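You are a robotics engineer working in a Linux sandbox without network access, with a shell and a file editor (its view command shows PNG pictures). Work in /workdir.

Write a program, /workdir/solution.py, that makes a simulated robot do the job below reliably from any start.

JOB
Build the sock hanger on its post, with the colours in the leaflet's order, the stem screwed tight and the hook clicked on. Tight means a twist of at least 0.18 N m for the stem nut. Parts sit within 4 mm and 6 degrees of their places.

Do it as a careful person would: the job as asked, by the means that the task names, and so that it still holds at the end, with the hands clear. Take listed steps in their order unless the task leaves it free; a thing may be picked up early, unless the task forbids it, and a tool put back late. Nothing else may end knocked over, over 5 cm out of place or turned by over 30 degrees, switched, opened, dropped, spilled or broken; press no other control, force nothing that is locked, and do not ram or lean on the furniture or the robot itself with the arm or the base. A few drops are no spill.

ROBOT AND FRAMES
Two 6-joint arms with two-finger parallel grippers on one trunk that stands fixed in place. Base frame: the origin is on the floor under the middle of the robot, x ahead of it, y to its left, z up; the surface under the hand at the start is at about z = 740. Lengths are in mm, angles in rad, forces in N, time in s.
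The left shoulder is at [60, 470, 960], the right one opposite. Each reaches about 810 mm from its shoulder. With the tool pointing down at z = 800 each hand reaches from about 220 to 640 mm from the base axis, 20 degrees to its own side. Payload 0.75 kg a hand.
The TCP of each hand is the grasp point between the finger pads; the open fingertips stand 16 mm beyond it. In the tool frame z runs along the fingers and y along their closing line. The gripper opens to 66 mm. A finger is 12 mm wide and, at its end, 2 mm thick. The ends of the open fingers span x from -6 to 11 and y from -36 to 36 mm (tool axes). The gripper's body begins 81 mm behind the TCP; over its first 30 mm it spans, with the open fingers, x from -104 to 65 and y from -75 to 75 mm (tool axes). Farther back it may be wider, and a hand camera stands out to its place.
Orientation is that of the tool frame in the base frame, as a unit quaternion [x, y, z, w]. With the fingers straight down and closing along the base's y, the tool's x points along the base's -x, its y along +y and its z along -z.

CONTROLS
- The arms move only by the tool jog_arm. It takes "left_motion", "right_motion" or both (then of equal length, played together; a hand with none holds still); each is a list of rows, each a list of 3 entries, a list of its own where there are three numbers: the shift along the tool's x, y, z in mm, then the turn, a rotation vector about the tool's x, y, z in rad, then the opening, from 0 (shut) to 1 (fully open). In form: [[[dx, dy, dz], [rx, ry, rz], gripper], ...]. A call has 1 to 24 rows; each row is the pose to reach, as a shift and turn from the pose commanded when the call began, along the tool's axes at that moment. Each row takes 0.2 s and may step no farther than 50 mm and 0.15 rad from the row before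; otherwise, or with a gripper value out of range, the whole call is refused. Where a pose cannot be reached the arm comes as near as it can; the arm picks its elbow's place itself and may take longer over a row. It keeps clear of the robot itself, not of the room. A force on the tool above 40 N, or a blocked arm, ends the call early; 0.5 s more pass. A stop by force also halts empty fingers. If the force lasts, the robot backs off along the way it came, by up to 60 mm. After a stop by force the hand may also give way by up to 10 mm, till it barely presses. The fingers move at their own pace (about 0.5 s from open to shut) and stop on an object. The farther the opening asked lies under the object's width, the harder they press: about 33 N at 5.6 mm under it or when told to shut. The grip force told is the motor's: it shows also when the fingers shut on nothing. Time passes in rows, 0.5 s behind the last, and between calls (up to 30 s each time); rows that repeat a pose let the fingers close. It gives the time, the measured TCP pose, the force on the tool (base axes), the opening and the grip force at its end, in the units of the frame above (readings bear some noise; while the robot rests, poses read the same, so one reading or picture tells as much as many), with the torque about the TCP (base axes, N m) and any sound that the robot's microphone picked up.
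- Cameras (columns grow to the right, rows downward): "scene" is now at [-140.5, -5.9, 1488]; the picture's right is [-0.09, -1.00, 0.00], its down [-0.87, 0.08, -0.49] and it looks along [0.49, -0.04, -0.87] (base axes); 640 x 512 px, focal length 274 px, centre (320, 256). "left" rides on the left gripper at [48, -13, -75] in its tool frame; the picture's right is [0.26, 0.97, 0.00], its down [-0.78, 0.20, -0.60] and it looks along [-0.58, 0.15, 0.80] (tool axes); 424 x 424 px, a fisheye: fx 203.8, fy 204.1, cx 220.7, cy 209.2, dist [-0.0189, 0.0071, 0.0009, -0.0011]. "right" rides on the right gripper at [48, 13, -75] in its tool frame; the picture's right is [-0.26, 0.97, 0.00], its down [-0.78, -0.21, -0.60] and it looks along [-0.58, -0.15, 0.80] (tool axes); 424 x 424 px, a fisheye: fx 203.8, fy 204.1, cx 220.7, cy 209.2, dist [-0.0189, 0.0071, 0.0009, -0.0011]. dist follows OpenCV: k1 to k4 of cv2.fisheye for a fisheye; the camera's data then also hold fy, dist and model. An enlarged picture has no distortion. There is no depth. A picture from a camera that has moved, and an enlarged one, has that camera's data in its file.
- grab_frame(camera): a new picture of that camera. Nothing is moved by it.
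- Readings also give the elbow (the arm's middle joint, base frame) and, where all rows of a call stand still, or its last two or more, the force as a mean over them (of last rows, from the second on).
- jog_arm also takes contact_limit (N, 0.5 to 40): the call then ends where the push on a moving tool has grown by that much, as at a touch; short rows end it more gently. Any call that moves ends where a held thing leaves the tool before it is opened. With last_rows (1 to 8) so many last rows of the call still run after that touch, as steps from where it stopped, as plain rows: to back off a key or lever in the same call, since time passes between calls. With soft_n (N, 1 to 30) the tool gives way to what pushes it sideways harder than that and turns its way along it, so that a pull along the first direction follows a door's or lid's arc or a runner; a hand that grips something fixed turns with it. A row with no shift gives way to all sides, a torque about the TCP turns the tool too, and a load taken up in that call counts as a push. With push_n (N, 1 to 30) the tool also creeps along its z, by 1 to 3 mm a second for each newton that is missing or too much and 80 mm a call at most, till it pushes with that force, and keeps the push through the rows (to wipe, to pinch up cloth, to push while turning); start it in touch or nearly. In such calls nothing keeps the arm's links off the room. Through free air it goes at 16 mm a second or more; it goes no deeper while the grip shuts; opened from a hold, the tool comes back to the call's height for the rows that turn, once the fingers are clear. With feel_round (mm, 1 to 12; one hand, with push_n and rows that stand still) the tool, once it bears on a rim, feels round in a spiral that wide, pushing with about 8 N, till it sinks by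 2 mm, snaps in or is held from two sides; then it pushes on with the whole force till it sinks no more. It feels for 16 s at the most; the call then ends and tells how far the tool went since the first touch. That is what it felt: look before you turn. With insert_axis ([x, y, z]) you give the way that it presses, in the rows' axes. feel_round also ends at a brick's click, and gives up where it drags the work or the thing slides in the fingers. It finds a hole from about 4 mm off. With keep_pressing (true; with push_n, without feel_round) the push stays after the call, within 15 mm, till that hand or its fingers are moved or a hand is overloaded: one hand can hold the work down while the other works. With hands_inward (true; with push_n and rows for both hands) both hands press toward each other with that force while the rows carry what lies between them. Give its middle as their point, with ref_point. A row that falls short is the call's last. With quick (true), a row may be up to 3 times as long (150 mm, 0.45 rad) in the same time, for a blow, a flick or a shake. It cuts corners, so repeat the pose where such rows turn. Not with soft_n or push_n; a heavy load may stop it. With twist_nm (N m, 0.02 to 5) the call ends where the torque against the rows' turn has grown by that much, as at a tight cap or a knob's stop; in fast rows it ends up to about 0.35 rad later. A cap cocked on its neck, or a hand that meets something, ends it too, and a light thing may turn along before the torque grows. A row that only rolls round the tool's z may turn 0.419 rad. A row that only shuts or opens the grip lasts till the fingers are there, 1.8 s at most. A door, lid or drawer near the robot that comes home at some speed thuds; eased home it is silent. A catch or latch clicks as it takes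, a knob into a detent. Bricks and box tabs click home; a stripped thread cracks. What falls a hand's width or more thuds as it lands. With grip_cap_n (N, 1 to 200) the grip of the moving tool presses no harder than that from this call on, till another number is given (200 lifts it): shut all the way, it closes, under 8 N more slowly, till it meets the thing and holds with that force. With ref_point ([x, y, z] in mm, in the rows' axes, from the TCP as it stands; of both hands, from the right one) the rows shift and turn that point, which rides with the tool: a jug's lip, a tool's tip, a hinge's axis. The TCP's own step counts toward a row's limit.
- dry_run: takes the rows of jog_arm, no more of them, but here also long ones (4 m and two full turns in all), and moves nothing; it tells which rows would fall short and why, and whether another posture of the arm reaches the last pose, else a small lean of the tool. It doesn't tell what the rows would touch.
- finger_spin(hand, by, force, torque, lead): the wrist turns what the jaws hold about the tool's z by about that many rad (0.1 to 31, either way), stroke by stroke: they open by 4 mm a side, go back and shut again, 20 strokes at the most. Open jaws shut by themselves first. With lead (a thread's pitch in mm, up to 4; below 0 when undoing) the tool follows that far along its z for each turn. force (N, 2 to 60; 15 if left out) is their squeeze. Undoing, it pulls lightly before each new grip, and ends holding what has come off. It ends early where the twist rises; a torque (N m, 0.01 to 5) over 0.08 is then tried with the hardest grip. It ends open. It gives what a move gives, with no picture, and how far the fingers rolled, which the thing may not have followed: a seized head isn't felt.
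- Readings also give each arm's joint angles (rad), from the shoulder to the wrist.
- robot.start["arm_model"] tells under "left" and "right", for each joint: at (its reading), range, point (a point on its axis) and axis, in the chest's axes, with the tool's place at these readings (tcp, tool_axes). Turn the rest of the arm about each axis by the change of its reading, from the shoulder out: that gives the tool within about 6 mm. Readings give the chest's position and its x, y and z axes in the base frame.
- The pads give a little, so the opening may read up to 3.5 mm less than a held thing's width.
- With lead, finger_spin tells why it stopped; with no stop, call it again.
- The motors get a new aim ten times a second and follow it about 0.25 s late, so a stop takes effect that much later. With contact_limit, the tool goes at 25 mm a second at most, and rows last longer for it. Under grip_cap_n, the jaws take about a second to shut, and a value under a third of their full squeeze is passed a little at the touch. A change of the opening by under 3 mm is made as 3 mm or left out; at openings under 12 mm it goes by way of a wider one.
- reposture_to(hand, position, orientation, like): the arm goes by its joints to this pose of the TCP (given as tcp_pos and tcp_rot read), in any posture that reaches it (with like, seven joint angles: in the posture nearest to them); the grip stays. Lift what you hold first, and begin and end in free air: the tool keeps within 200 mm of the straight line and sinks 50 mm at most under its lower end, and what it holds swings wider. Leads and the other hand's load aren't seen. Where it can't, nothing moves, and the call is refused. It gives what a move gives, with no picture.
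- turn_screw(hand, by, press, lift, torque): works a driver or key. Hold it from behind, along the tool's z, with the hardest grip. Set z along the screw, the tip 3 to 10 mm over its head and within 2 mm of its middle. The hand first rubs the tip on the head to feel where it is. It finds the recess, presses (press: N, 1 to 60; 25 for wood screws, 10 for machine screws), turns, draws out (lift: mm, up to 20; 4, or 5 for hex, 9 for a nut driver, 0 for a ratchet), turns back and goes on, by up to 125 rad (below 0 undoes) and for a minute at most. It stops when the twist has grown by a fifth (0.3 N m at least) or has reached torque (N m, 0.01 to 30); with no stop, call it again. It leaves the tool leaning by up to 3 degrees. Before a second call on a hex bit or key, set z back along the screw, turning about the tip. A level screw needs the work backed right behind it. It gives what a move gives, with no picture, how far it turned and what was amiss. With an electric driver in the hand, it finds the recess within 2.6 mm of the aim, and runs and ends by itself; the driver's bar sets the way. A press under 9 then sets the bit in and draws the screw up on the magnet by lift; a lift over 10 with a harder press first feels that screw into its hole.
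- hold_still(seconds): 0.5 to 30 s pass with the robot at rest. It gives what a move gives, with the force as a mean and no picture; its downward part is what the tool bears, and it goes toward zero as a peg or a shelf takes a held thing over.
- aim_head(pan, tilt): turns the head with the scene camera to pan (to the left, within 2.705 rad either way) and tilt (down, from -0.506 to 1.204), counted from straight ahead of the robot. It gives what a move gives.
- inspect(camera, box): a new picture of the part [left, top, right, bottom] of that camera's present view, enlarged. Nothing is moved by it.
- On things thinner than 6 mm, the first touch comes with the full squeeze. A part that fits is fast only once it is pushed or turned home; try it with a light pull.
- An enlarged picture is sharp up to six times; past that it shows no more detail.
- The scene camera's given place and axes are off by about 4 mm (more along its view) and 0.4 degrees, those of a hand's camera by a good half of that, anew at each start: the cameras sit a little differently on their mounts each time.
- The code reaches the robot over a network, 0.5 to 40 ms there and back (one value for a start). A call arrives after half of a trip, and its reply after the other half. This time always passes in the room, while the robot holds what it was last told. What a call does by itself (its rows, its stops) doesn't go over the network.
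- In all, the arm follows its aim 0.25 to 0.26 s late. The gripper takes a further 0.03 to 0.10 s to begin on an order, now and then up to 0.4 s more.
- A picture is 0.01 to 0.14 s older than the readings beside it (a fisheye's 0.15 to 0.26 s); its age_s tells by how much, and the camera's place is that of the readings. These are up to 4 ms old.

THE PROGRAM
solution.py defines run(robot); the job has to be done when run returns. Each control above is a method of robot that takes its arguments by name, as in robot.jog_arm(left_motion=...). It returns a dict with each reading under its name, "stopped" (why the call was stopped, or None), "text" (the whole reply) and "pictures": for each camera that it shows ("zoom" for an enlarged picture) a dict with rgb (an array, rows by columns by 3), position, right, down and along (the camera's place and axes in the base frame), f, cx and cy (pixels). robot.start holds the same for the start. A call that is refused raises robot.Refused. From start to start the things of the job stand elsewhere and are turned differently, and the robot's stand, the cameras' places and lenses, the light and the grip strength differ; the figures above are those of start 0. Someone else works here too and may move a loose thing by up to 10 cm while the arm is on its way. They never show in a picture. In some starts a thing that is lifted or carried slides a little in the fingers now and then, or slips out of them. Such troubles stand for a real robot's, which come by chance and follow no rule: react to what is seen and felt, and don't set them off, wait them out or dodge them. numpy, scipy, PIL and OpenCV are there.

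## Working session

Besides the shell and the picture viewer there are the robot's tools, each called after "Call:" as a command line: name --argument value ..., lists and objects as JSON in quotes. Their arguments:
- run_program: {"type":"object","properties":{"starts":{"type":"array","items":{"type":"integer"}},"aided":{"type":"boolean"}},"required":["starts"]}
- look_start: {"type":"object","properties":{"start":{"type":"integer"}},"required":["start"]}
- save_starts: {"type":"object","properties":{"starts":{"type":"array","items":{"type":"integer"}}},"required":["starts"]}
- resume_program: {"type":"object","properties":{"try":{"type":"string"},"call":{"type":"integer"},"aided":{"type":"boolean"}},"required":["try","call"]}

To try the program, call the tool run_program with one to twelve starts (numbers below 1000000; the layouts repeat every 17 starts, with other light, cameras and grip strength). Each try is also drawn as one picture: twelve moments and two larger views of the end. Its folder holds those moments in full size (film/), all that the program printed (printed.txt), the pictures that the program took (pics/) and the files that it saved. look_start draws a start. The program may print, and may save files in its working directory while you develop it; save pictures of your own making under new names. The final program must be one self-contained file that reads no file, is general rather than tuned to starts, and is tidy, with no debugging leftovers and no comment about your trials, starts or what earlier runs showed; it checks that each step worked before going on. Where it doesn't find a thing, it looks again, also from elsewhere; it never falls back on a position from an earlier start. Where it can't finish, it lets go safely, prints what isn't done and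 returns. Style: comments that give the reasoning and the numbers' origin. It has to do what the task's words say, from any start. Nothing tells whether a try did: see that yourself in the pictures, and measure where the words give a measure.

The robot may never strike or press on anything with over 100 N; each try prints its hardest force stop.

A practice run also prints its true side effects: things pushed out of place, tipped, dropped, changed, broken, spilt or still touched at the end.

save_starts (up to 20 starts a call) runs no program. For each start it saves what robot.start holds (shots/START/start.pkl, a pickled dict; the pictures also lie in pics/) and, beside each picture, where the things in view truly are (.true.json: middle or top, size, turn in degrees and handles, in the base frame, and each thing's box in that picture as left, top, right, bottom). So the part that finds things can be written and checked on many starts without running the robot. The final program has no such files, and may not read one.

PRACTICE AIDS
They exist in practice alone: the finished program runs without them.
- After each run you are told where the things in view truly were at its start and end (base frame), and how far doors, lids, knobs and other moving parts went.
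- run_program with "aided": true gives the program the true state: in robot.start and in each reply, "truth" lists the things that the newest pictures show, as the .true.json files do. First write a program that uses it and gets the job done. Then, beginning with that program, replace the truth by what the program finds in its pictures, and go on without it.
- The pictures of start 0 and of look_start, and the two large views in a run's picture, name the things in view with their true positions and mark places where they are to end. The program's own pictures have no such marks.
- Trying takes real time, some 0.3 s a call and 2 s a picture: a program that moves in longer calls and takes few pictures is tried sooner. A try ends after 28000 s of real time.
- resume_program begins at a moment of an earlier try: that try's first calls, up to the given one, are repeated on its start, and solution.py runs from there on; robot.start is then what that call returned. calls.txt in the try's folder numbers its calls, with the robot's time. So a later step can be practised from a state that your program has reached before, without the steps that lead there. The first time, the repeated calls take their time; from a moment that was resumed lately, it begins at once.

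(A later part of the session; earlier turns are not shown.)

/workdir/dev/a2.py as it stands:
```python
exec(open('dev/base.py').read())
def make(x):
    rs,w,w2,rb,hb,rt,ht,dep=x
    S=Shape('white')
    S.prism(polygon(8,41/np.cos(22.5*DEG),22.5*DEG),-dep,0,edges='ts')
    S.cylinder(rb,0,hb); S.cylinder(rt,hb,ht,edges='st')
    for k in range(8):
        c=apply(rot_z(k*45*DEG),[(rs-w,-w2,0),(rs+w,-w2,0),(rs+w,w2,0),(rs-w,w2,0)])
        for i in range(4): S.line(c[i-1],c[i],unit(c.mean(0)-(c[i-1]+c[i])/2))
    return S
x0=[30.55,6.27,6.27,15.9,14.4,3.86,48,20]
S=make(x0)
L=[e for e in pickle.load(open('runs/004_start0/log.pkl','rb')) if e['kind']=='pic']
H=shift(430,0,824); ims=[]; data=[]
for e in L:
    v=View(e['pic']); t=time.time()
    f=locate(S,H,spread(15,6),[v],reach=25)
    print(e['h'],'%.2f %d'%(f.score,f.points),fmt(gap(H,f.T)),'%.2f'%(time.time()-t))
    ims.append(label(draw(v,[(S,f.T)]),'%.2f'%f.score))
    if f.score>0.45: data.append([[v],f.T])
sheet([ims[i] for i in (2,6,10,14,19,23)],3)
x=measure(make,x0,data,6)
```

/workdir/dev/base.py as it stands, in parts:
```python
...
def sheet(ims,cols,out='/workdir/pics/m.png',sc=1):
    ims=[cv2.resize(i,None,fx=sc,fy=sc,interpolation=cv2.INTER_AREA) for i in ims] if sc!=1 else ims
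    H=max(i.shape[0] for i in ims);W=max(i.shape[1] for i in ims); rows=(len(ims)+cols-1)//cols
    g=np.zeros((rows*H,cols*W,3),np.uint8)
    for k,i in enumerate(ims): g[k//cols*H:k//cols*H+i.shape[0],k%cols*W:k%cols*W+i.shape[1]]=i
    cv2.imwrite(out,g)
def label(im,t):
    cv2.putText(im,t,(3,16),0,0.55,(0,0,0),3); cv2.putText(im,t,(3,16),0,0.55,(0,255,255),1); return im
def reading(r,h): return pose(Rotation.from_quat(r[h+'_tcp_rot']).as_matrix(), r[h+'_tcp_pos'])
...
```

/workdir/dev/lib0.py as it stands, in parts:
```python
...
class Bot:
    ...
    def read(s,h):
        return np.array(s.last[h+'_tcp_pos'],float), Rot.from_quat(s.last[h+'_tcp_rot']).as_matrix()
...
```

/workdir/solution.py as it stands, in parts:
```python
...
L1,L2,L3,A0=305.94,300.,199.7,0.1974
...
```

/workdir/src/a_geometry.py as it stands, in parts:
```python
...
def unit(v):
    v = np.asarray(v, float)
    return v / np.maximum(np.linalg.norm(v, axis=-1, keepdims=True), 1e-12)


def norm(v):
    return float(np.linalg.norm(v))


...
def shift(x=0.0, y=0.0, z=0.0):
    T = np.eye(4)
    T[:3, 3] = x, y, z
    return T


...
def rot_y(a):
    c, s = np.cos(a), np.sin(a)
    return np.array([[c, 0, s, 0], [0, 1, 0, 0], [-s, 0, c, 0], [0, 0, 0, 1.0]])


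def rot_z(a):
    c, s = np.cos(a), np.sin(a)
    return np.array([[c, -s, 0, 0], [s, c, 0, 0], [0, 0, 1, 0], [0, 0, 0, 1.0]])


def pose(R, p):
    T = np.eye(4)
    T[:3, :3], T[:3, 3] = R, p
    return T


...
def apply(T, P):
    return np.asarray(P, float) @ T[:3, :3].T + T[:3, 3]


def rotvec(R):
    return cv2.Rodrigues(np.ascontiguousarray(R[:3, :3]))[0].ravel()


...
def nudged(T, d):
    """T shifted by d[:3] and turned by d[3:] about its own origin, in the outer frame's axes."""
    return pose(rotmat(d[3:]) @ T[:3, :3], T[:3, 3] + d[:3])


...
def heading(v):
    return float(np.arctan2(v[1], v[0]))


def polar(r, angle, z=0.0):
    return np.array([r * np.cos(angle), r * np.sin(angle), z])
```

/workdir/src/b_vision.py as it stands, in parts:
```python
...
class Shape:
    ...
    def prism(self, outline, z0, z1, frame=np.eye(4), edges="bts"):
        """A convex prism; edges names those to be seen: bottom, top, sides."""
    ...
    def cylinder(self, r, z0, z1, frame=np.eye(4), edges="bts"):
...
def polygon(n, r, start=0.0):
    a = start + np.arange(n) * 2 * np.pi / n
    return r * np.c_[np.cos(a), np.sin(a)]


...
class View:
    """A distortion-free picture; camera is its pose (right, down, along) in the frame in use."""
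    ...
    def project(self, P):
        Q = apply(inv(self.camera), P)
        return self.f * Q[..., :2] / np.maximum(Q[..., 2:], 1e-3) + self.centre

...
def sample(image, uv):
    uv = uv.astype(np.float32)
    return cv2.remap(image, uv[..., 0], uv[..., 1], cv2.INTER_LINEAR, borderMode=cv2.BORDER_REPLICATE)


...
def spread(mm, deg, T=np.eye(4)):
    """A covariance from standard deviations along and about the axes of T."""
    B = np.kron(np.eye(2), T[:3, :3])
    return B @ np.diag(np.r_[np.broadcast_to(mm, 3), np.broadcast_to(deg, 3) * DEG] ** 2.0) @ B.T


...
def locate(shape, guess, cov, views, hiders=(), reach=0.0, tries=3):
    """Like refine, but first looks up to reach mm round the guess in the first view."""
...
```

```bash
cd /workdir; cat > dev/a3.py <<'EOF'
exec(open('dev/a2.py').read().split('H=shift')[0])
import importlib.util
k={}; exec(open('dev/lib0.py').read(),k)
from scipy.optimize import least_squares
H=shift(430,0,823)
for h in('right','left'):
    obs=[]
    for e in L:
        if e['h']!=h: continue
        v=View(e['pic']); f=locate(S,H,spread(15,6),[v],reach=25)
        if f.score<0.6: continue
        q=np.delete(e['r'][h+'_joint angles'],2)
        Tr=reading(e['r'],h); obs.append((q,Tr,f.T,inv(Tr)@v.camera))
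    print(h,len(obs),'cam in tool',obs[0][3].round(3)[:3].tolist())
    def FK(q): p,R=k['fk'](h,q); return pose(R,p)
    def res(x,use):
        out=[]
        for q,Tr,Hs,_ in obs:
            dq=x[:6].copy()
            dq[1]+=x[12]*np.sin(q[1]+.2); dq[2]+=x[13]*np.sin(q[1]+q[2]); dq[4]+=x[14]*np.sin(q[1]+q[2]+q[4])
            true=Tr@inv(FK(q))@FK(q+dq)@nudged(np.eye(4),x[6:12])
            true=shift(*x[15:18])@true
            d=gap(H,true@inv(Tr)@Hs); out.append(d/np.r_[[.3]*3,[.15*DEG]*3])
        return np.r_[np.concatenate(out),x/(use*np.r_[[.05]*6,[10]*3,[.05]*3,[.05]*3,[10]*3]+1e-9)]
    for name,use in(('offs',[1]*6+[0]*12),('offs+cam',[1]*6+[.2]*3+[.1]*3+[0]*6),('offs+tool',[1]*12+[0]*6),('offs+base',[1]*6+[.2]*3+[.1]*3+[0]*3+[1]*3),('all',[1]*18)):
        s=least_squares(res,np.zeros(18),args=(np.array(use),),x_scale=np.r_[[.05]*6,[10]*3,[.05]*6,[10]*3]*(np.array(use)+1e-6))
        r=s.fun[:-18].reshape(-1,6)*np.r_[[.3]*3,[.15]*3]
        print(name,'rms',np.sqrt((r**2).mean(0)),'dq',s.x[:6]/DEG,'tool',s.x[6:9],s.x[9:12]/DEG,'flex',s.x[12:15]/DEG,'base',s.x[15:])
EOF
python3 dev/a3.py
```

```text
right 10 cam in tool [[-0.258, -0.776, -0.576, 47.071], [0.966, -0.207, -0.155, 12.448], [0.001, -0.597, 0.803, -74.982]]
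offs rms [0.54 0.84 0.36 0.15 0.2  0.13] dq [ 0.87  0.85 -1.15 -2.24  0.71 -0.06] tool [-0. -0.  0.] [ 0.  0. -0.] flex [ 0.  0. -0.] base [0. 0. 0.]
offs+cam rms [0.1  0.2  0.21 0.06 0.09 0.08] dq [ 0.91  0.38 -0.68 -2.21  0.57 -0.05] tool [-1.06 -0.31  2.5 ] [ 0.19  0.17 -0.  ] flex [ 0.  0. -0.] base [0. 0. 0.]
offs+tool rms [0.1  0.2  0.22 0.06 0.09 0.08] dq [ 0.92  0.36 -0.67 -2.2   0.56 -0.03] tool [-1.05 -0.31  2.6 ] [ 0.2   0.18 -0.03] flex [ 0.  0. -0.] base [0. 0. 0.]
offs+base rms [0.1  0.2  0.21 0.05 0.09 0.08] dq [ 0.91  0.44 -0.7  -2.2   0.56 -0.05] tool [-1.   -0.31  2.54] [ 0.19  0.13 -0.  ] flex [0. 0. 0.] base [0.02 0.04 0.63]
all rms [0.09 0.19 0.19 0.05 0.09 0.08] dq [ 0.91  0.01 -0.37 -2.21  0.55 -0.02] tool [-0.69 -0.38  2.78] [ 0.19  0.16 -0.02] flex [ 0.28 -0.09  0.01] base [ 0.58  0.96 -0.  ]
left 11 cam in tool [[0.255, -0.776, -0.577, 46.666], [0.967, 0.205, 0.152, -12.081], [0.001, -0.596, 0.803, -75.042]]
offs rms [0.77 0.98 0.59 0.39 0.18 0.27] dq [ 1.29 -0.41  0.61 -2.81 -1.03  2.1 ] tool [ 0. -0. -0.] [-0.  0. -0.] flex [-0. -0.  0.] base [-0. -0.  0.]
offs+cam rms [0.4  0.64 0.42 0.19 0.14 0.18] dq [ 1.19 -0.02  0.24 -2.77 -0.91  1.96] tool [ 0.36 -1.55 -2.36] [-0.29  0.07 -0.02] flex [-0.  0. -0.] base [-0. -0.  0.]
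offs+tool rms [0.39 0.64 0.42 0.19 0.14 0.18] dq [ 1.19 -0.01  0.23 -2.77 -0.9   0.99] tool [ 0.33 -1.57 -2.42] [-0.3   0.08 -0.99] flex [-0.  0. -0.] base [-0. -0.  0.]
offs+base rms [0.38 0.55 0.45 0.15 0.13 0.12] dq [ 0.75  0.39 -0.05 -2.86 -0.94  1.7 ] tool [ 0.52 -1.23 -2.09] [-0.11  0.   -0.02] flex [-0. -0. -0.] base [-4.39 -2.31  2.4 ]
all rms [0.33 0.55 0.41 0.15 0.14 0.13] dq [ 0.76  0.83 -0.47 -2.85 -0.9   0.86] tool [ 0.33 -1.26 -2.41] [-0.11  0.01 -0.86] flex [-0.36  0.2  -0.07] base [-4.77 -1.47  2.7 ]
```

```bash
cd /workdir
cat > src/c_arm.py <<'EOF'


# ---------------------------------------------------------------------------
# Arm kinematics; the lengths follow from the joint points in robot.start["arm_model"]
# ---------------------------------------------------------------------------

UPPER_ARM, FOREARM, WRIST_TO_TCP, UPPER_BEND = 305.94, 300.0, 199.7, 0.1974
# The joints' ranges less a margin. The wrist stays bent, since its neighbours spin round
# when it passes through straight, and so does the elbow (0.197 is straight).
JOINT_LOW = np.array([-2.9, -1.7, 0.34, -2.9, 0.22, -2.95])
JOINT_HIGH = np.array([2.9, 1.15, 3.0, 2.9, 2.12, 2.95])


def shoulder(side):
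    """side is +1 for the right arm and -1 for the left, whose rolling joints count the other way."""
    return np.array([60.0, -470.0 * side, 960.0])


def joint_frames(side, q):
    waist = shift(*shoulder(side)) @ rot_z(side * q[0])
    elbow = waist @ rot_y(q[1] + UPPER_BEND) @ shift(z=UPPER_ARM) @ rot_y(q[2] - UPPER_BEND)
    wrist = elbow @ rot_z(side * q[3]) @ shift(z=FOREARM) @ rot_y(q[4])
    return waist, elbow, wrist, wrist @ rot_z(side * q[5]) @ shift(z=WRIST_TO_TCP)


def forward(side, q):
    return joint_frames(side, q)[3]


def jacobian(side, q):
    waist, elbow, wrist, tool = joint_frames(side, q)
    joints = ((waist, 2, side), (waist, 1, 1), (elbow, 1, 1), (elbow, 2, side), (wrist, 1, 1), (wrist, 2, side))
    axes = np.array([F[:3, k] * sign for F, k, sign in joints])
    levers = np.array([tool[:3, 3] - F[:3, 3] for F, _, _ in joints])
    return np.c_[np.cross(axes, levers), axes].T


def inverse(side, T):
    """The elbow-up joint angles for T; beyond reach, those of the stretched arm."""
    w = T[:3, 3] - WRIST_TO_TCP * T[:3, 2] - shoulder(side)
    d = norm(w)
    down = np.arctan2(np.hypot(w[0], w[1]), w[2])
    upper = down - np.arccos(np.clip((UPPER_ARM ** 2 + d * d - FOREARM ** 2) / (2 * UPPER_ARM * d), -1, 1))
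    fore = down + np.arccos(np.clip((FOREARM ** 2 + d * d - UPPER_ARM ** 2) / (2 * FOREARM * d), -1, 1))
    M = (rot_z(heading(w)) @ rot_y(fore)).T @ T
    return np.array([side * heading(w), upper - UPPER_BEND, fore - upper + UPPER_BEND,
                     side * np.arctan2(M[1, 2], M[0, 2]), np.arccos(np.clip(M[2, 2], -1, 1)),
                     side * np.arctan2(M[2, 1], -M[2, 0])])


def joint_room(q):
    return float(np.minimum(q - JOINT_LOW, JOINT_HIGH - q).min())


def tool_at(p, towards, lean):
    """Fingers down at p, leaning by lean towards a heading; the camera is on the side they lean from."""
    return shift(*p) @ rot_z(towards) @ rot_y(np.pi - lean)


# ---------------------------------------------------------------------------
# One hand: true poses in, rows out
# ---------------------------------------------------------------------------

FULL_OPENING = 66.0
# What makes the true pose differ from the one read: six joint zeros, the sag of the three
# pitching joints, and the camera's seat (shift and turn). Their likely sizes:
ERROR_SIZES = np.r_[np.array([1.2, 1.2, 1.2, 2.5, 2.5, 2.5, 0.4, 0.4, 0.4]) * DEG, [2.0] * 3, [0.25 * DEG] * 3]
# How far a joint's command has to lead it (rad) to keep it sliding against its friction,
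# backward and forward, as measured in free air. Each hand refines its own copy as it goes.
SLIDING_LEAD = np.array([[-0.004, -0.026, -0.013, -0.003, -0.011, -0.007],
                         [0.004, 0.005, 0.013, 0.003, 0.002, 0.007]])


class Trouble(Exception):
    """A step did not work."""


class Hand:
    def __init__(self, link, name):
        self.link, self.name, self.side = link, name, 1 if name == "right" else -1
        self.errors = np.zeros(len(ERROR_SIZES))
        self.lead = SLIDING_LEAD.copy()
        self.command = self.reading
        self.opening = self.width
        self.lens = link.reply["pictures"][name]
        self.mount = inv(self.reading) @ View(self.lens).camera

    def told(self, key):
        return self.link.reply[f"{self.name}_{key}"]

    @property
    def width(self):
        return float(self.told("grip_width"))

    @property
    def reading(self):
        return pose(Rotation.from_quat(self.told("tcp_rot")).as_matrix(), self.told("tcp_pos"))

    @property
    def joints(self):
        """The joint readings, sharpened by the TCP reading, which has the finer digits."""
        q = np.delete(np.array(self.told("joint angles"), float), 2)
        J = jacobian(self.side, q)[:3] / 0.1
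        miss = (self.reading[:3, 3] - forward(self.side, q)[:3, 3]) / 0.1
        return q + np.linalg.solve(J.T @ J + np.eye(6) / 0.0006 ** 2, J.T @ miss)

    def offsets(self, q, errors=None):
        errors = self.errors if errors is None else errors
        pitch = np.sin([q[1] + UPPER_BEND, q[1] + q[2], q[1] + q[2] + q[4]]) * errors[6:9]
        return errors[:6] + [0, pitch[0], pitch[1], 0, pitch[2], 0]

    def pose_at(self, q, errors=None):
        return forward(self.side, q + self.offsets(q, errors))

    def joints_for(self, T):
        q = inverse(self.side, T)
        return q - self.offsets(q - self.offsets(q))

    def room(self, T):
        """By how much (rad) the joints stay inside their limits at T; below 0 it is out of reach."""
        q = inverse(self.side, T)
        return min(joint_room(q - self.offsets(q)), q[2] - JOINT_LOW[2])

    @property
    def at(self):
        return self.pose_at(self.joints)

    def true_camera(self, q, given, errors=None):
        errors = self.errors if errors is None else errors
        return self.pose_at(q, errors) @ inv(forward(self.side, q)) @ given @ nudged(np.eye(4), errors[9:])

    @property
    def eye(self):
        """The camera's true pose in the tool frame."""
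        return self.mount @ nudged(np.eye(4), self.errors[9:])

    # -- pictures -----------------------------------------------------------

    def pixels(self, P):
        """Fisheye pixels of points given in the tool frame."""
        Q = apply(inv(self.eye), P)
        angle = np.arctan2(np.hypot(Q[:, 0], Q[:, 1]), Q[:, 2])
        angle = angle * (1 + self.lens["dist"][0] * angle ** 2 + self.lens["dist"][1] * angle ** 4)
        return unit(Q[:, :2]) * (self.lens["f"] * angle)[:, None] + [self.lens["cx"], self.lens["cy"]]

    def look(self, points, margin=12):
        """An enlarged picture round the points. Its camera is the true one; .tool is the hand's pose."""
        uv = self.pixels(apply(inv(self.at), np.atleast_2d(points)))
        view = self.link.enlarge(self.name, uv, margin, self.lens["rgb"].shape, 75)
        view.given, view.joints = view.camera, self.joints
        view.camera = self.true_camera(view.joints, view.given)
        view.tool = view.camera @ inv(self.eye)
        return view

    # -- motion -------------------------------------------------------------

    def send(self, poses, **options):
        """Command these poses (as the motors count), a row each. Returns why it stopped, or None."""
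        for start in range(0, len(poses), 24):
            chunk = poses[start:start + 24]
            steps = [inv(self.command) @ T for T in chunk]
            rows = [[S[:3, 3].tolist(), rotvec(S).tolist(), float(np.clip(self.opening / FULL_OPENING, 0, 1))]
                    for S in steps]
            stopped = self.link.call("jog_arm", **{self.name + "_motion": rows}, **options)["stopped"]
            self.command = self.reading if stopped else chunk[-1]
            if stopped:
                return stopped
        return None

    def play(self, aims, **options):
        """Command these joint angles, with more rows put in where a step is too long for one."""
        poses, last = [], self.command
        for q in aims:
            T = forward(self.side, np.maximum(q, [-9, -9, UPPER_BEND + 0.07, -9, -9, -9]))
            d = gap(last, T)
            n = int(max(norm(d[:3]) / 48, norm(d[3:]) / 0.145)) + 1
            poses += [nudged(last, d * (i + 1) / n) for i in range(n)]
            last = T
        return self.send(poses, **options)

    def follow(self, path, rest=True, **options):
        """Lead the joints through a path of joint angles, each by what its friction takes."""
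        path = np.vstack([self.joints, path])
        step = np.diff(path, axis=0)
        middle = self.lead.mean(0)
        way = np.clip(step / 0.0004, -1, 1)
        aims = list(path[1:] + middle + way * (self.lead[1] - middle))
        # Joints left under load creep on, so the command ends in the middle of their friction.
        stopped = self.play(aims + [aims[-1], path[-1] + middle] * rest, **options)
        if rest and not stopped and not options:
            miss = path[-1] - self.joints
            for j in np.nonzero(np.abs(way[-1]) == 1)[0]:
                end = int(way[-1, j] > 0)
                self.lead[end, j] += 0.6 * np.clip(miss[j], -0.004, 0.004)
            self.lead = np.clip(self.lead, SLIDING_LEAD - LEAD_PLAY, SLIDING_LEAD + LEAD_PLAY)
        return stopped

    def line(self, target, pace=20.0, start=None):
        """Joint angles along the straight way to target, pace mm a row at most, eased at both ends."""
        start = self.at if start is None else start
        d = gap(start, target)
        return [self.joints_for(nudged(start, d * s))
                for s in eased(max(norm(d[:3]) / pace, norm(d[3:]) / (0.004 * pace + 0.02)))]

    def swing(self, target, pace=35.0, start=None):
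        """The same with every joint turning evenly: it can leave neither reach nor limits."""
        a, b = self.joints if start is None else self.joints_for(start), self.joints_for(target)
        marks = [forward(self.side, a + (b - a) * s) for s in np.linspace(0, 1, 7)]
        steps = np.array([gap(A, B) for A, B in zip(marks, marks[1:])])
        rows = 6 * max(np.linalg.norm(steps[:, :3], axis=1).max() / pace,
                       np.linalg.norm(steps[:, 3:], axis=1).max() / (0.0038 * pace))
        return [a + (b - a) * s for s in eased(rows)]

    def settle(self, target, tolerance=0.3, tries=5):
        """Small moves until the TCP reads within tolerance of target."""
        for _ in range(tries):
            d = gap(self.at, target)
            if norm(d[:3]) < tolerance and norm(d[3:]) < (0.2 + 0.5 * tolerance) * DEG:
                return True
            if self.follow(self.line(target, 8)):
                return False
        return False

    def grip(self, opening, rows=1, **options):
        self.opening = opening
        return self.send([self.command] * rows, **options)


LEAD_PLAY = np.array([0.005, 0.02, 0.015, 0.005, 0.012, 0.008])


def eased(rows):
    """Shares 0..1 of a move that takes so many rows at full pace; a long one starts and ends slower."""
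    n = max(1, int(np.ceil(rows)))
    steps = np.r_[0.5, np.ones(n - 1), 0.5] if n > 2 else np.ones(n)
    return np.cumsum(steps) / steps.sum()


class Link:
    """The robot's calls, and the newest reply that had readings."""

    def __init__(self, robot):
        self.robot, self.reply = robot, robot.start

    def call(self, name, **arguments):
        self.reply = getattr(self.robot, name)(**arguments)
        return self.reply

    def enlarge(self, camera, uv, margin, shape, least):
        """An enlarged picture that holds these pixels of the camera, at least least pixels high."""
        size = np.array(shape[1::-1], float)
        low, high = np.clip(uv.min(0) - margin, 0, size), np.clip(uv.max(0) + margin, 0, size)
        half = size / 2 * min(1.0, max(((high - low) / size).max(), least / size[1]))
        middle = np.clip((low + high) / 2, half, size - half)
        box = np.r_[middle - half, middle + half].round().astype(int).tolist()
        return View(self.robot.inspect(camera=camera, box=box)["pictures"]["zoom"])
EOF
cat > src/d_parts.py <<'EOF'


# ---------------------------------------------------------------------------
# The parts, measured in enlarged pictures
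# ---------------------------------------------------------------------------

TABLE = 740.0
HUB_LEVEL = 823.0             # the hub's top face, which is the origin of its frame
SOCKET_RADIUS, SOCKET_HALF = 30.55, 6.27
BOSS_TOP, STUD_TOP = 14.4, 48.0


def hub_shape():
    hub = Shape("white")
    hub.prism(polygon(8, 41 / np.cos(22.5 * DEG), 22.5 * DEG), -20, 0, edges="ts")
    hub.cylinder(15.9, 0, BOSS_TOP).cylinder(3.85, BOSS_TOP, STUD_TOP, edges="st")
    for k in range(8):
        square = polygon(4, SOCKET_HALF * 2 ** 0.5, 45 * DEG) + [SOCKET_RADIUS, 0]
        square = apply(rot_z(k * 45 * DEG), np.c_[square, np.zeros(4)])
        for a, b in zip(square, np.roll(square, 1, 0)):
            hub.line(a, b, unit(square.mean(0) - (a + b) / 2))
    return hub


HUB = hub_shape()
EOF
cat > dev/spy.py <<'EOF'


# ---- development logging ----
import pickle
np.set_printoptions(precision=2, suppress=True, linewidth=200)
LOG = []
def note(tag, **k): LOG.append(dict(tag=tag, **k))
def pack(v):
    d = {k: x for k, x in v.__dict__.items() if k not in ('smooth', '_likeness')}
    d['rgb'] = v.rgb.astype(np.uint8)
    return d
def fmt(d): return '%s mm %s deg' % (np.round(d[:3], 2), np.round(d[3:] / DEG, 2))
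def save(): pickle.dump(LOG, open('log.pkl', 'wb'))
EOF
cat > dev/build.py <<'EOF'
import glob, sys
files = sorted(glob.glob('/workdir/src/[a-y]_*.py')) + (sys.argv[1:] or ['/workdir/src/z_run.py'])
open('/workdir/solution.py', 'w').write(''.join(open(f).read() for f in files))
compile(open('/workdir/solution.py').read(), 'solution.py', 'exec')
EOF
cat >> dev/base.py <<'EOF'
def unpack(d):
    v=View.__new__(View); v.__dict__.update(d); v.rgb=d['rgb'].astype(np.float32); v.smooth=cv2.GaussianBlur(v.rgb,(0,0),0.9); v._likeness={}; return v
def load(run):
    import os
    d=sorted(glob.glob('/workdir/runs/%s*'%run))[0]
    return pickle.load(open(d+'/log.pkl','rb'))
EOF
cat > dev/calib.py <<'EOF'

from scipy.optimize import least_squares
def calibrate(hands, obs, hub):
    def res(x):
        H = nudged(hub, x[:6]); out = [x[3:5] / (0.2 * DEG), x[:3] / 30]
        for k, h in enumerate(hands):
            e = x[6 + 15 * k:21 + 15 * k] * ERROR_SIZES
            out.append(e / ERROR_SIZES)
            for hh, q, given, rel in obs:
                if hh is h:
                    out.append(gap(H, h.true_camera(q, given, e) @ rel) / np.r_[[.4] * 3, [.2 * DEG] * 3])
        return np.concatenate(out)
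    s = least_squares(res, np.r_[np.zeros(6), np.concatenate([h.errors / ERROR_SIZES for h in hands])], loss='soft_l1')
    for k, h in enumerate(hands): h.errors = s.x[6 + 15 * k:21 + 15 * k] * ERROR_SIZES
    return nudged(hub, s.x[:6]), s.fun
def setup(robot, hubxy):
    link = Link(robot); L, R = Hand(link, 'left'), Hand(link, 'right')
    for h in (L, R): h.follow(h.swing(tool_at([330, -450 * h.side, 1000], 0, 0)))
    hub = shift(*hubxy, HUB_LEVEL); obs = []
    for h in (R, L):
        to = heading(hub[:3, 3] - shoulder(h.side))
        for turn, lean, d, up in [(0, 15, 80, 80), (45, 30, 50, 70), (-45, 30, 50, 70), (0, 45, 50, 70), (0, 0, 110, 60), (20, 15, 170, 90)]:
            T = tool_at(hub[:3, 3] - polar(d, to + turn * DEG) + up * EZ, to + turn * DEG, lean * DEG)
            if h.room(T) < 0: print('no room', turn, lean); continue
            h.follow(h.swing(T)); print('arrive', fmt(gap(T, h.at)))
            v = h.look(apply(hub, HUB.corners), 25)
            f = locate(HUB, hub, spread(15, 6), [v], reach=30)
            print(h.name, '%.2f' % f.score, fmt(gap(hub, f.T)))
            if f.score > 0.5:
                obs.append((h, v.joints, v.given, inv(v.camera) @ f.T)); hub, r = calibrate((L, R), obs, hub)
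        h.follow(h.swing(tool_at([330, -450 * h.side, 1000], 0, 0)))
    print('hub', fmt(gap(np.eye(4), hub)), 'rms', r.std())
    for h in (L, R): print(h.name, h.errors[:9] / DEG, h.errors[9:12], h.errors[12:] / DEG, h.lead * 1000)
    return link, L, R, hub
EOF
cat > dev/e1.py <<'EOF'

def run(robot):
    link, L, R, hub = setup(robot, (430, 0))
    scene = View(robot.start['pictures']['scene'])
    def shot(tag, pts, least=85):
        v = link.enlarge('scene', scene.project(pts), 5, (512, 640), least)
        note(tag, view=pack(v), R=R.at, L=L.at, w=R.width); return v
    shot('hub', hub[None, :3, 3])
    box = np.array(list(itertools.product((-110, 70), (-80, 80), (-130, 20))))
    # the left camera watches the right gripper from the side
    L.follow(L.swing(tool_at([300, 170, 900], -90 * DEG, 50 * DEG)))
    for w in (66, 12):
        R.grip(w)
        for az in (0, 45, 90, 135, 180, -45, -90):
            T = tool_at([300, -130, 900], az * DEG, 0)
            R.follow(R.swing(T))
            P = apply(R.at, box)
            note('grip', view=pack(L.look(P, 0)), R=R.at, w=R.width)
            if w == 12: shot('grips', P)
        note('own', view=pack(R.look(apply(R.at, [[0, 45, 0], [0, -45, 0], [0, 0, 30], [0, 0, -50]]))), R=R.at, w=R.width)
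    L.follow(L.swing(tool_at([330, 450, 1000], 0, 0)))
    R.grip(66)
    for tag, p in (('nut', (301, -145, 754)), ('hook', (652, -121, 747)), ('board', (515, -310, 751)), ('rack', (340, -340, 800)), ('disc', (576, 58, 749))):
        h = L if tag == 'disc' else R
        p = np.array(p, float); to = heading(p - shoulder(h.side))
        for turn, lean, d, up in [(0, 0, 0, 80), (0, 25, 30, 70), (70, 30, 30, 70), (-70, 30, 30, 70), (0, 45, 40, 90), (130, 20, 30, 80)]:
            T = tool_at(p - polar(d, to + turn * DEG) + (up + (40 if tag in ('board', 'disc', 'hook') else 0)) * EZ, to + turn * DEG, lean * DEG)
            if tag == 'nut' and turn == -70 or tag == 'disc' and turn == 70: T[2, 3] += 40
            if h.room(T) < 0: continue
            h.follow(h.swing(shift(z=max(0, 930 - h.at[2, 3])) @ h.at) if h.room(shift(z=max(0, 930 - h.at[2, 3])) @ h.at) > 0 else [h.joints], rest=False)
            h.follow(h.swing(T)); a = fmt(gap(T, h.at)); ok = h.settle(T)
            print(tag, turn, a, ok, fmt(gap(T, h.at)))
            r = {'nut': 40, 'hook': 50, 'board': 80, 'rack': 110, 'disc': 45}[tag]
            note(tag, view=pack(h.look(p + np.c_[polygon(8, r), np.zeros(8)], 3)), hand=h.name)
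        h.follow(h.swing(shift(z=60) @ h.at) if h.room(shift(z=60) @ h.at) > 0 else [h.joints])
        h.follow(h.swing(tool_at([330, -450 * h.side, 1000], 0, 0)))
    save()
EOF
python3 dev/build.py dev/spy.py dev/calib.py dev/e1.py
```

```text
(no output)
```

Call:
run_program --starts '[0]'

```text
start 0: the program ran to its end; ended at 337 s after 230 calls; force stops 0; side effects: none; picture: runs/006_start0/film.png
truly, at the start (base frame, mm): blue peg arm middle [375.0, 234.0, 785.0], turned -5.0 degrees; green peg arm middle [382.0, -327.0, 785.0], turned -5.0 degrees; yellow peg arm middle [383.0, 322.0, 785.0], turned -5.0 degrees; pink peg arm middle [374.0, -415.0, 785.0], turned -5.0 degrees; blue peg arm middle [386.0, -283.0, 785.0], turned -5.0 degrees; green peg arm middle [379.0, 278.0, 785.0], turned -5.0 degrees; yellow peg arm middle [378.0, -371.0, 785.0], turned -5.0 degrees; pink peg arm middle [372.0, 190.0, 785.0], turned -5.0 degrees; locking disc middle [576.0, 58.0, 749.0], turned -144.0 degrees; stem nut middle [301.0, -145.0, 754.0], turned 4.0 degrees; swivel hook middle [652.0, -121.0, 747.0], turned -64.0 degrees; eight-sided hub middle [430.0, 0.0, 831.0], turned -90.0 degrees; arm rack middle [352.0, 258.0, 774.0], turned -95.0 degrees; arm rack middle [355.0, -347.0, 774.0], turned -95.0 degrees; peg board middle [515.0, -310.0, 751.0], turned -90.0 degrees
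truly, at the end (base frame, mm): blue peg arm middle [375.0, 234.0, 785.0], turned -5.0 degrees; green peg arm middle [382.0, -327.0, 785.0], turned -5.0 degrees; yellow peg arm middle [383.0, 322.0, 785.0], turned -5.0 degrees; pink peg arm middle [374.0, -415.0, 785.0], turned -5.0 degrees; blue peg arm middle [386.0, -283.0, 785.0], turned -5.0 degrees; green peg arm middle [379.0, 278.0, 785.0], turned -5.0 degrees; yellow peg arm middle [378.0, -371.0, 785.0], turned -5.0 degrees; pink peg arm middle [372.0, 190.0, 785.0], turned -5.0 degrees; locking disc middle [576.0, 58.0, 749.0], turned -144.0 degrees; stem nut middle [301.0, -145.0, 754.0], turned 4.0 degrees; swivel hook middle [652.0, -121.0, 747.0], turned -64.0 degrees; arm rack middle [355.0, -347.0, 774.0], turned -95.0 degrees; arm rack middle [352.0, 258.0, 774.0], turned -95.0 degrees; peg board middle [515.0, -310.0, 751.0], turned -90.0 degrees
3] mm [-0.1   0.   -0.09] deg
arrive [ 0.36 -0.5   3.16] mm [-0.61 -0.2   0.06] deg
left 0.79 [ 0.08 -0.89  1.61] mm [-0.15 -0.11  0.01] deg
hub [431.46  -1.58 820.86] mm [-0.23  0.09 -0.13] deg rms 0.6923452183483323
left [ 1.15  0.47 -0.19 -2.75 -1.02  2.02 -0.03 -0.11 -0.04] [-1.5  -0.14 -1.35] [0.02 0.08 0.06] [[ -0.39 -18.31  -9.68  -3.61  -8.01  -4.84]
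 [  5.12   9.19   5.13   3.     3.08   8.86]]
right [ 0.76  0.58 -0.48 -2.3   0.54 -0.1   0.04 -0.21 -0.27] [-0.03 -0.04  2.81] [ 0.06 -0.14 -0.1 ] [[ -2.34 -20.62  -8.2   -3.57  -6.83  -4.52]
 [  1.63   5.04   9.19   2.74   1.62   6.73]]
nut 0 [1.33 0.69 0.34] mm [-0.02 -0.09 -0.17] deg False [0.47 0.3  0.24] mm [ 0.05 -0.16  0.2 ] deg
nut 70 [ 0.05  0.18 -0.79] mm [ 0.    0.07 -0.05] deg False [-0.73 -0.14  0.3 ] mm [ 0.02  0.12 -0.02] deg
nut -70 [-0.12 -0.78 -1.76] mm [-0.24  0.12 -0.07] deg False [ 1.2   1.26 -0.14] mm [ 0.14 -0.12 -0.09] deg
nut 130 [0.2  0.52 0.54] mm [ 0.02  0.15 -0.08] deg False [-0.62 -0.75 -1.35] mm [-0.08  0.07 -0.04] deg
hook 0 [-4.03  2.33 -0.69] mm [-0.23  0.61  0.3 ] deg False [-0.37  0.47  0.91] mm [-0.08  0.29 -0.12] deg
hook 0 [-0.04  0.09 -3.38] mm [-0.18  0.05 -0.04] deg False [-1.23  0.47 -1.36] mm [ 0.28  0.24 -0.06] deg
board 0 [-0.99 -0.93 -1.72] mm [0.34 0.13 0.02] deg False [ 0.48  0.81 -0.47] mm [0.24 0.05 0.08] deg
board 0 [1.28 2.58 1.97] mm [ 0.63 -0.28  0.02] deg False [-1.3   2.16 -1.38] mm [ 0.59  0.44 -0.35] deg
board 70 [-1.47  1.08 -1.48] mm [0.14 0.39 0.07] deg False [-2.95  0.65 -2.78] mm [ 0.24  0.73 -0.23] deg
board -70 [-0.92  1.35 -1.6 ] mm [ 0.58  0.05 -0.35] deg False [1.45 1.28 1.48] mm [ 0.42 -0.17  0.04] deg
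board 130 [-0.93  0.4  -1.02] mm [ 0.22  0.59 -0.11] deg False [ 0.67  0.62 -0.73] mm [ 0.08  0.1  -0.55] deg
rack 0 [-3.14  0.51  0.64] mm [0.41 0.28 0.44] deg False [-0.62  0.26 -1.74] mm [0.08 0.34 0.07] deg
rack 0 [0.33 3.23 4.72] mm [ 1.   -0.6   0.18] deg False [-1.28  0.63 -1.08] mm [ 0.33  0.24 -0.42] deg
rack 70 [-2.57  1.9   1.  ] mm [0.55 0.3  0.1 ] deg False [1.16 0.48 1.93] mm [ 0.37 -0.51  0.01] deg
rack -70 [ 0.59 -0.45 -0.21] mm [ 0.46  0.02 -0.15] deg False [0.88 0.62 0.68] mm [ 0.27 -0.2  -0.16] deg
rack 130 [-1.83 -0.08 -2.22] mm [ 0.13  0.51 -0.18] deg False [-0.29  1.13  1.  ] mm [ 0.23  0.   -0.19] deg
disc 0 [-0.55 -2.04  1.04] mm [-0.    0.08 -0.34] deg False [ 0.34  0.   -0.77] mm [-0.02  0.   -0.04] deg
disc 0 [ 0.65  0.18 -1.34] mm [-0.06 -0.08 -0.01] deg False [-0.51 -1.03  0.53] mm [-0.05 -0.06  0.13] deg
```

```bash
cd /workdir; d=$(ls -d runs/* | tail -1); head -32 $d/printed.txt
```

```text
arrive [-0.59  2.77  2.45] mm [-0.02 -0.22  0.15] deg
right 0.76 [-2.31 -4.03  1.57] mm [ 1.43  1.82 -1.77] deg
arrive [0.74 0.75 2.87] mm [ 0.12 -0.29  0.23] deg
right 0.78 [ 3.19 -0.91 -0.29] mm [ 0.1  -0.28 -0.42] deg
arrive [-0.88 -0.51 -2.99] mm [ 0.14  0.2  -0.15] deg
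right 0.74 [1.76 2.27 1.69] mm [ 0.35 -0.6   0.12] deg
no room 0 45
arrive [ 0.43  0.57 -0.08] mm [-0.03 -0.09  0.  ] deg
right 0.76 [ 1.2   1.78 -0.23] mm [ 0.08 -0.06  0.12] deg
arrive [1.21 1.02 2.34] mm [ 0.45 -0.31  0.13] deg
right 0.78 [1.35 1.05 2.03] mm [ 0.21 -0.19  0.12] deg
arrive [-0.62 -1.77  5.4 ] mm [-0.45 -0.44 -0.13] deg
left 0.81 [-7.54 10.87 -5.71] mm [-0.96  2.54  1.04] deg
arrive [1.09 0.01 2.86] mm [-0.15 -0.16  0.14] deg
left 0.76 [ 0.34 -0.12  2.35] mm [-0.26 -0.51 -0.02] deg
arrive [ 0.08 -0.14 -1.52] mm [ 0.29 -0.01 -0.11] deg
left 0.79 [-1.14 -1.38  0.96] mm [-0.57 -0.39 -0.47] deg
no room 0 45
arrive [ 0.59  1.2  -0.41] mm [-0.03  0.12  0.05] deg
left 0.80 [-0.37 -1.12 -0.43] mm [-0.1   0.   -0.09] deg
arrive [ 0.36 -0.5   3.16] mm [-0.61 -0.2   0.06] deg
left 0.79 [ 0.08 -0.89  1.61] mm [-0.15 -0.11  0.01] deg
hub [431.46  -1.58 820.86] mm [-0.23  0.09 -0.13] deg rms 0.6923452183483323
left [ 1.15  0.47 -0.19 -2.75 -1.02  2.02 -0.03 -0.11 -0.04] [-1.5  -0.14 -1.35] [0.02 0.08 0.06] [[ -0.39 -18.31  -9.68  -3.61  -8.01  -4.84]
 [  5.12   9.19   5.13   3.     3.08   8.86]]
right [ 0.76  0.58 -0.48 -2.3   0.54 -0.1   0.04 -0.21 -0.27] [-0.03 -0.04  2.81] [ 0.06 -0.14 -0.1 ] [[ -2.34 -20.62  -8.2   -3.57  -6.83  -4.52]
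 [  1.63   5.04   9.19   2.74   1.62   6.73]]
nut 0 [1.33 0.69 0.34] mm [-0.02 -0.09 -0.17] deg False [0.47 0.3  0.24] mm [ 0.05 -0.16  0.2 ] deg
nut 70 [ 0.05  0.18 -0.79] mm [ 0.    0.07 -0.05] deg False [-0.73 -0.14  0.3 ] mm [ 0.02  0.12 -0.02] deg
nut -70 [-0.12 -0.78 -1.76] mm [-0.24  0.12 -0.07] deg False [ 1.2   1.26 -0.14] mm [ 0.14 -0.12 -0.09] deg
nut 130 [0.2  0.52 0.54] mm [ 0.02  0.15 -0.08] deg False [-0.62 -0.75 -1.35] mm [-0.08  0.07 -0.04] deg
hook 0 [-4.03  2.33 -0.69] mm [-0.23  0.61  0.3 ] deg False [-0.37  0.47  0.91] mm [-0.08  0.29 -0.12] deg
```

```bash
cd /workdir; cat > dev/a4.py <<'EOF'
exec(open('dev/base.py').read())
L=load('006')
def axes(v,T,im):
    for z in range(-140,21,20):
        for k,c in((0,(0,0,255)),(1,(0,255,0))):
            for x in range(-100,101,20):
                p=np.zeros(3);p[2]=z;p[k]=x
                u=v.project(apply(T,p)); cv2.circle(im,tuple(u.round().astype(int)),2 if x else 3,c if x else (255,255,0),-1)
    return im
ims=[]
for e in L:
    if e['tag'] in('grip','own'):
        v=unpack(e['view']); im=np.clip(255*(v.rgb/255)**0.6,0,255).astype(np.uint8)[:,:,::-1].copy()
        ims.append(axes(v,e['R'],im) if e['tag']=='grip' else im)
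sheet([ims[i] for i in (0,2,7,8,14,15)],3)
ims=[]
for e in L:
    if e['tag']=='grips':
        v=unpack(e['view']); im=np.clip(255*(v.rgb/255)**0.6,0,255).astype(np.uint8)[:,:,::-1].copy(); ims.append(im)
sheet([ims[i] for i in (0,2,4,6)],2,'pics/m2.png',0.8)
EOF
python3 dev/a4.py
```

```text
(no output)
```

View /workdir/pics/m.png

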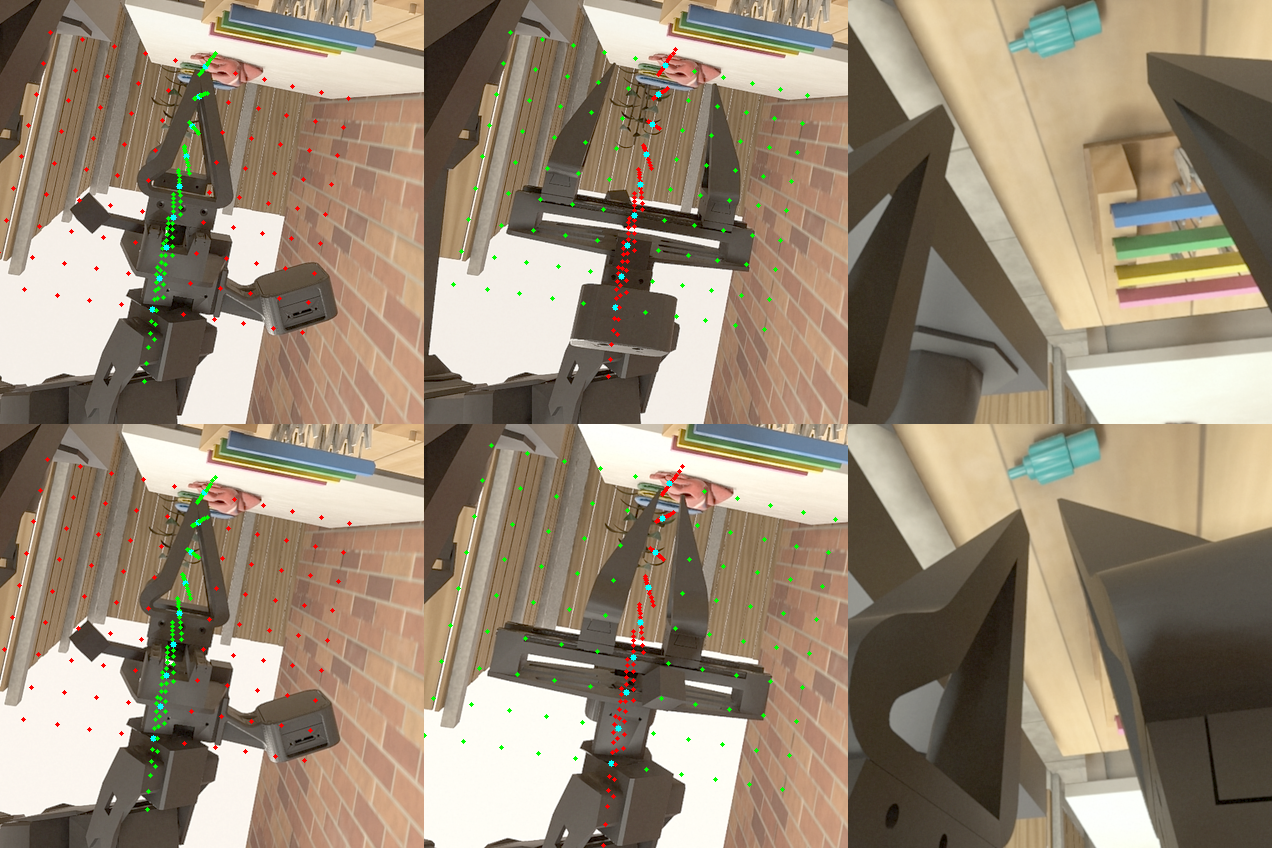

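```bash
cd /workdir; cat > dev/a5.py <<'EOF'
exec(open('dev/base.py').read())
L=load('006')
def rect(v,T,k,off,sc=3,a=(-115,80),z=(-200,25)):
    U,Z=np.meshgrid(np.arange(a[0],a[1],1/sc),np.arange(z[0],z[1],1/sc))
    P=np.zeros(U.shape+(3,));P[...,2]=Z;P[...,k]=U;P[...,1-k]=off
    im=sample(v.rgb,v.project(apply(T,P))); im=np.clip(255*(im/255)**0.6,0,255).astype(np.uint8)[:,:,::-1].copy()
    for x in range(a[0]//20*20+20,a[1],20):
        cv2.line(im,((x-a[0])*sc,0),((x-a[0])*sc,2000),(0,255,0) if x else (0,0,255),1); cv2.putText(im,str(x),((x-a[0])*sc,12),0,.45,(255,0,0),1)
    for x in range(z[0]//20*20+20,z[1],20):
        cv2.line(im,(0,(x-z[0])*sc),(2000,(x-z[0])*sc),(0,255,0) if x else (0,0,255),1); cv2.putText(im,str(x),(0,(x-z[0])*sc),0,.45,(255,0,0),1)
    return im
G=[e for e in L if e['tag']=='grip']
for e in G: print(e['w'],apply(inv(e['R']),e['view']['camera'][:3,3]))
sheet([rect(unpack(G[7]['view']),G[7]['R'],0,10),rect(unpack(G[13]['view']),G[13]['R'],1,0,a=(-90,90))],2)
EOF
python3 dev/a5.py
```

```text
66.0 [ 13.47 389.4   -9.3 ]
66.0 [-263.23  285.39  -10.49]
66.0 [-389.99   14.14  -14.65]
66.0 [-285.91 -264.34  -12.73]
66.0 [ -14.23 -389.64  -13.98]
66.0 [285.16 264.3  -12.02]
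66.0 [389.43 -15.56 -14.21]
11.8 [ 14.45 389.02 -13.5 ]
11.8 [-266.54  284.21  -13.96]
11.8 [-389.61   14.03  -14.83]
11.8 [-284.57 -265.13  -13.61]
11.8 [ -13.18 -389.59  -15.57]
11.8 [284.69 265.98 -13.85]
11.8 [388.4  -14.72 -12.03]
```

View /workdir/pics/m.png

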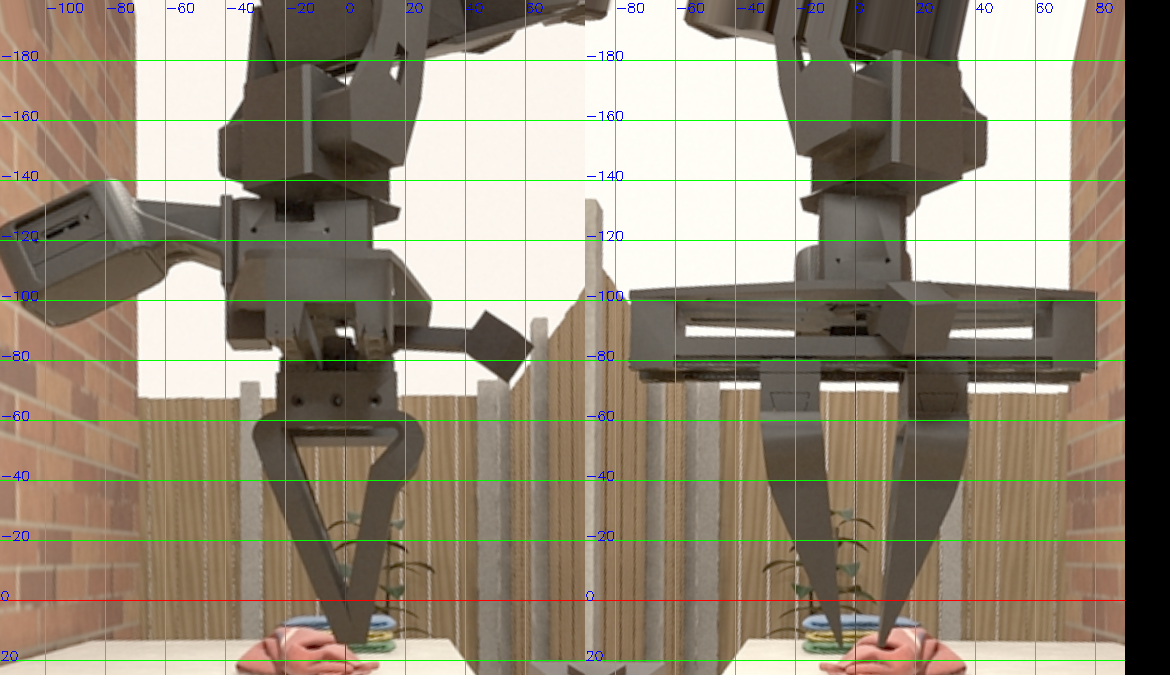

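```bash
cd /workdir
cat > dev/a6.py <<'EOF'
exec(open('dev/base.py').read())
L=load('006')
ims=[label(unpack(e['view']).rgb.astype(np.uint8)[:,:,::-1].copy(),'%s %d'%(e['tag'],i)) for i,e in enumerate(L) if e['tag'] in('nut','hook','board','rack','disc')]
print(len(ims))
sheet([ims[i] for i in (0,1,2,3,4,5,7,8,12,13,16,17)],4,sc=0.8)
EOF
python3 dev/a6.py
```

```text
18
```

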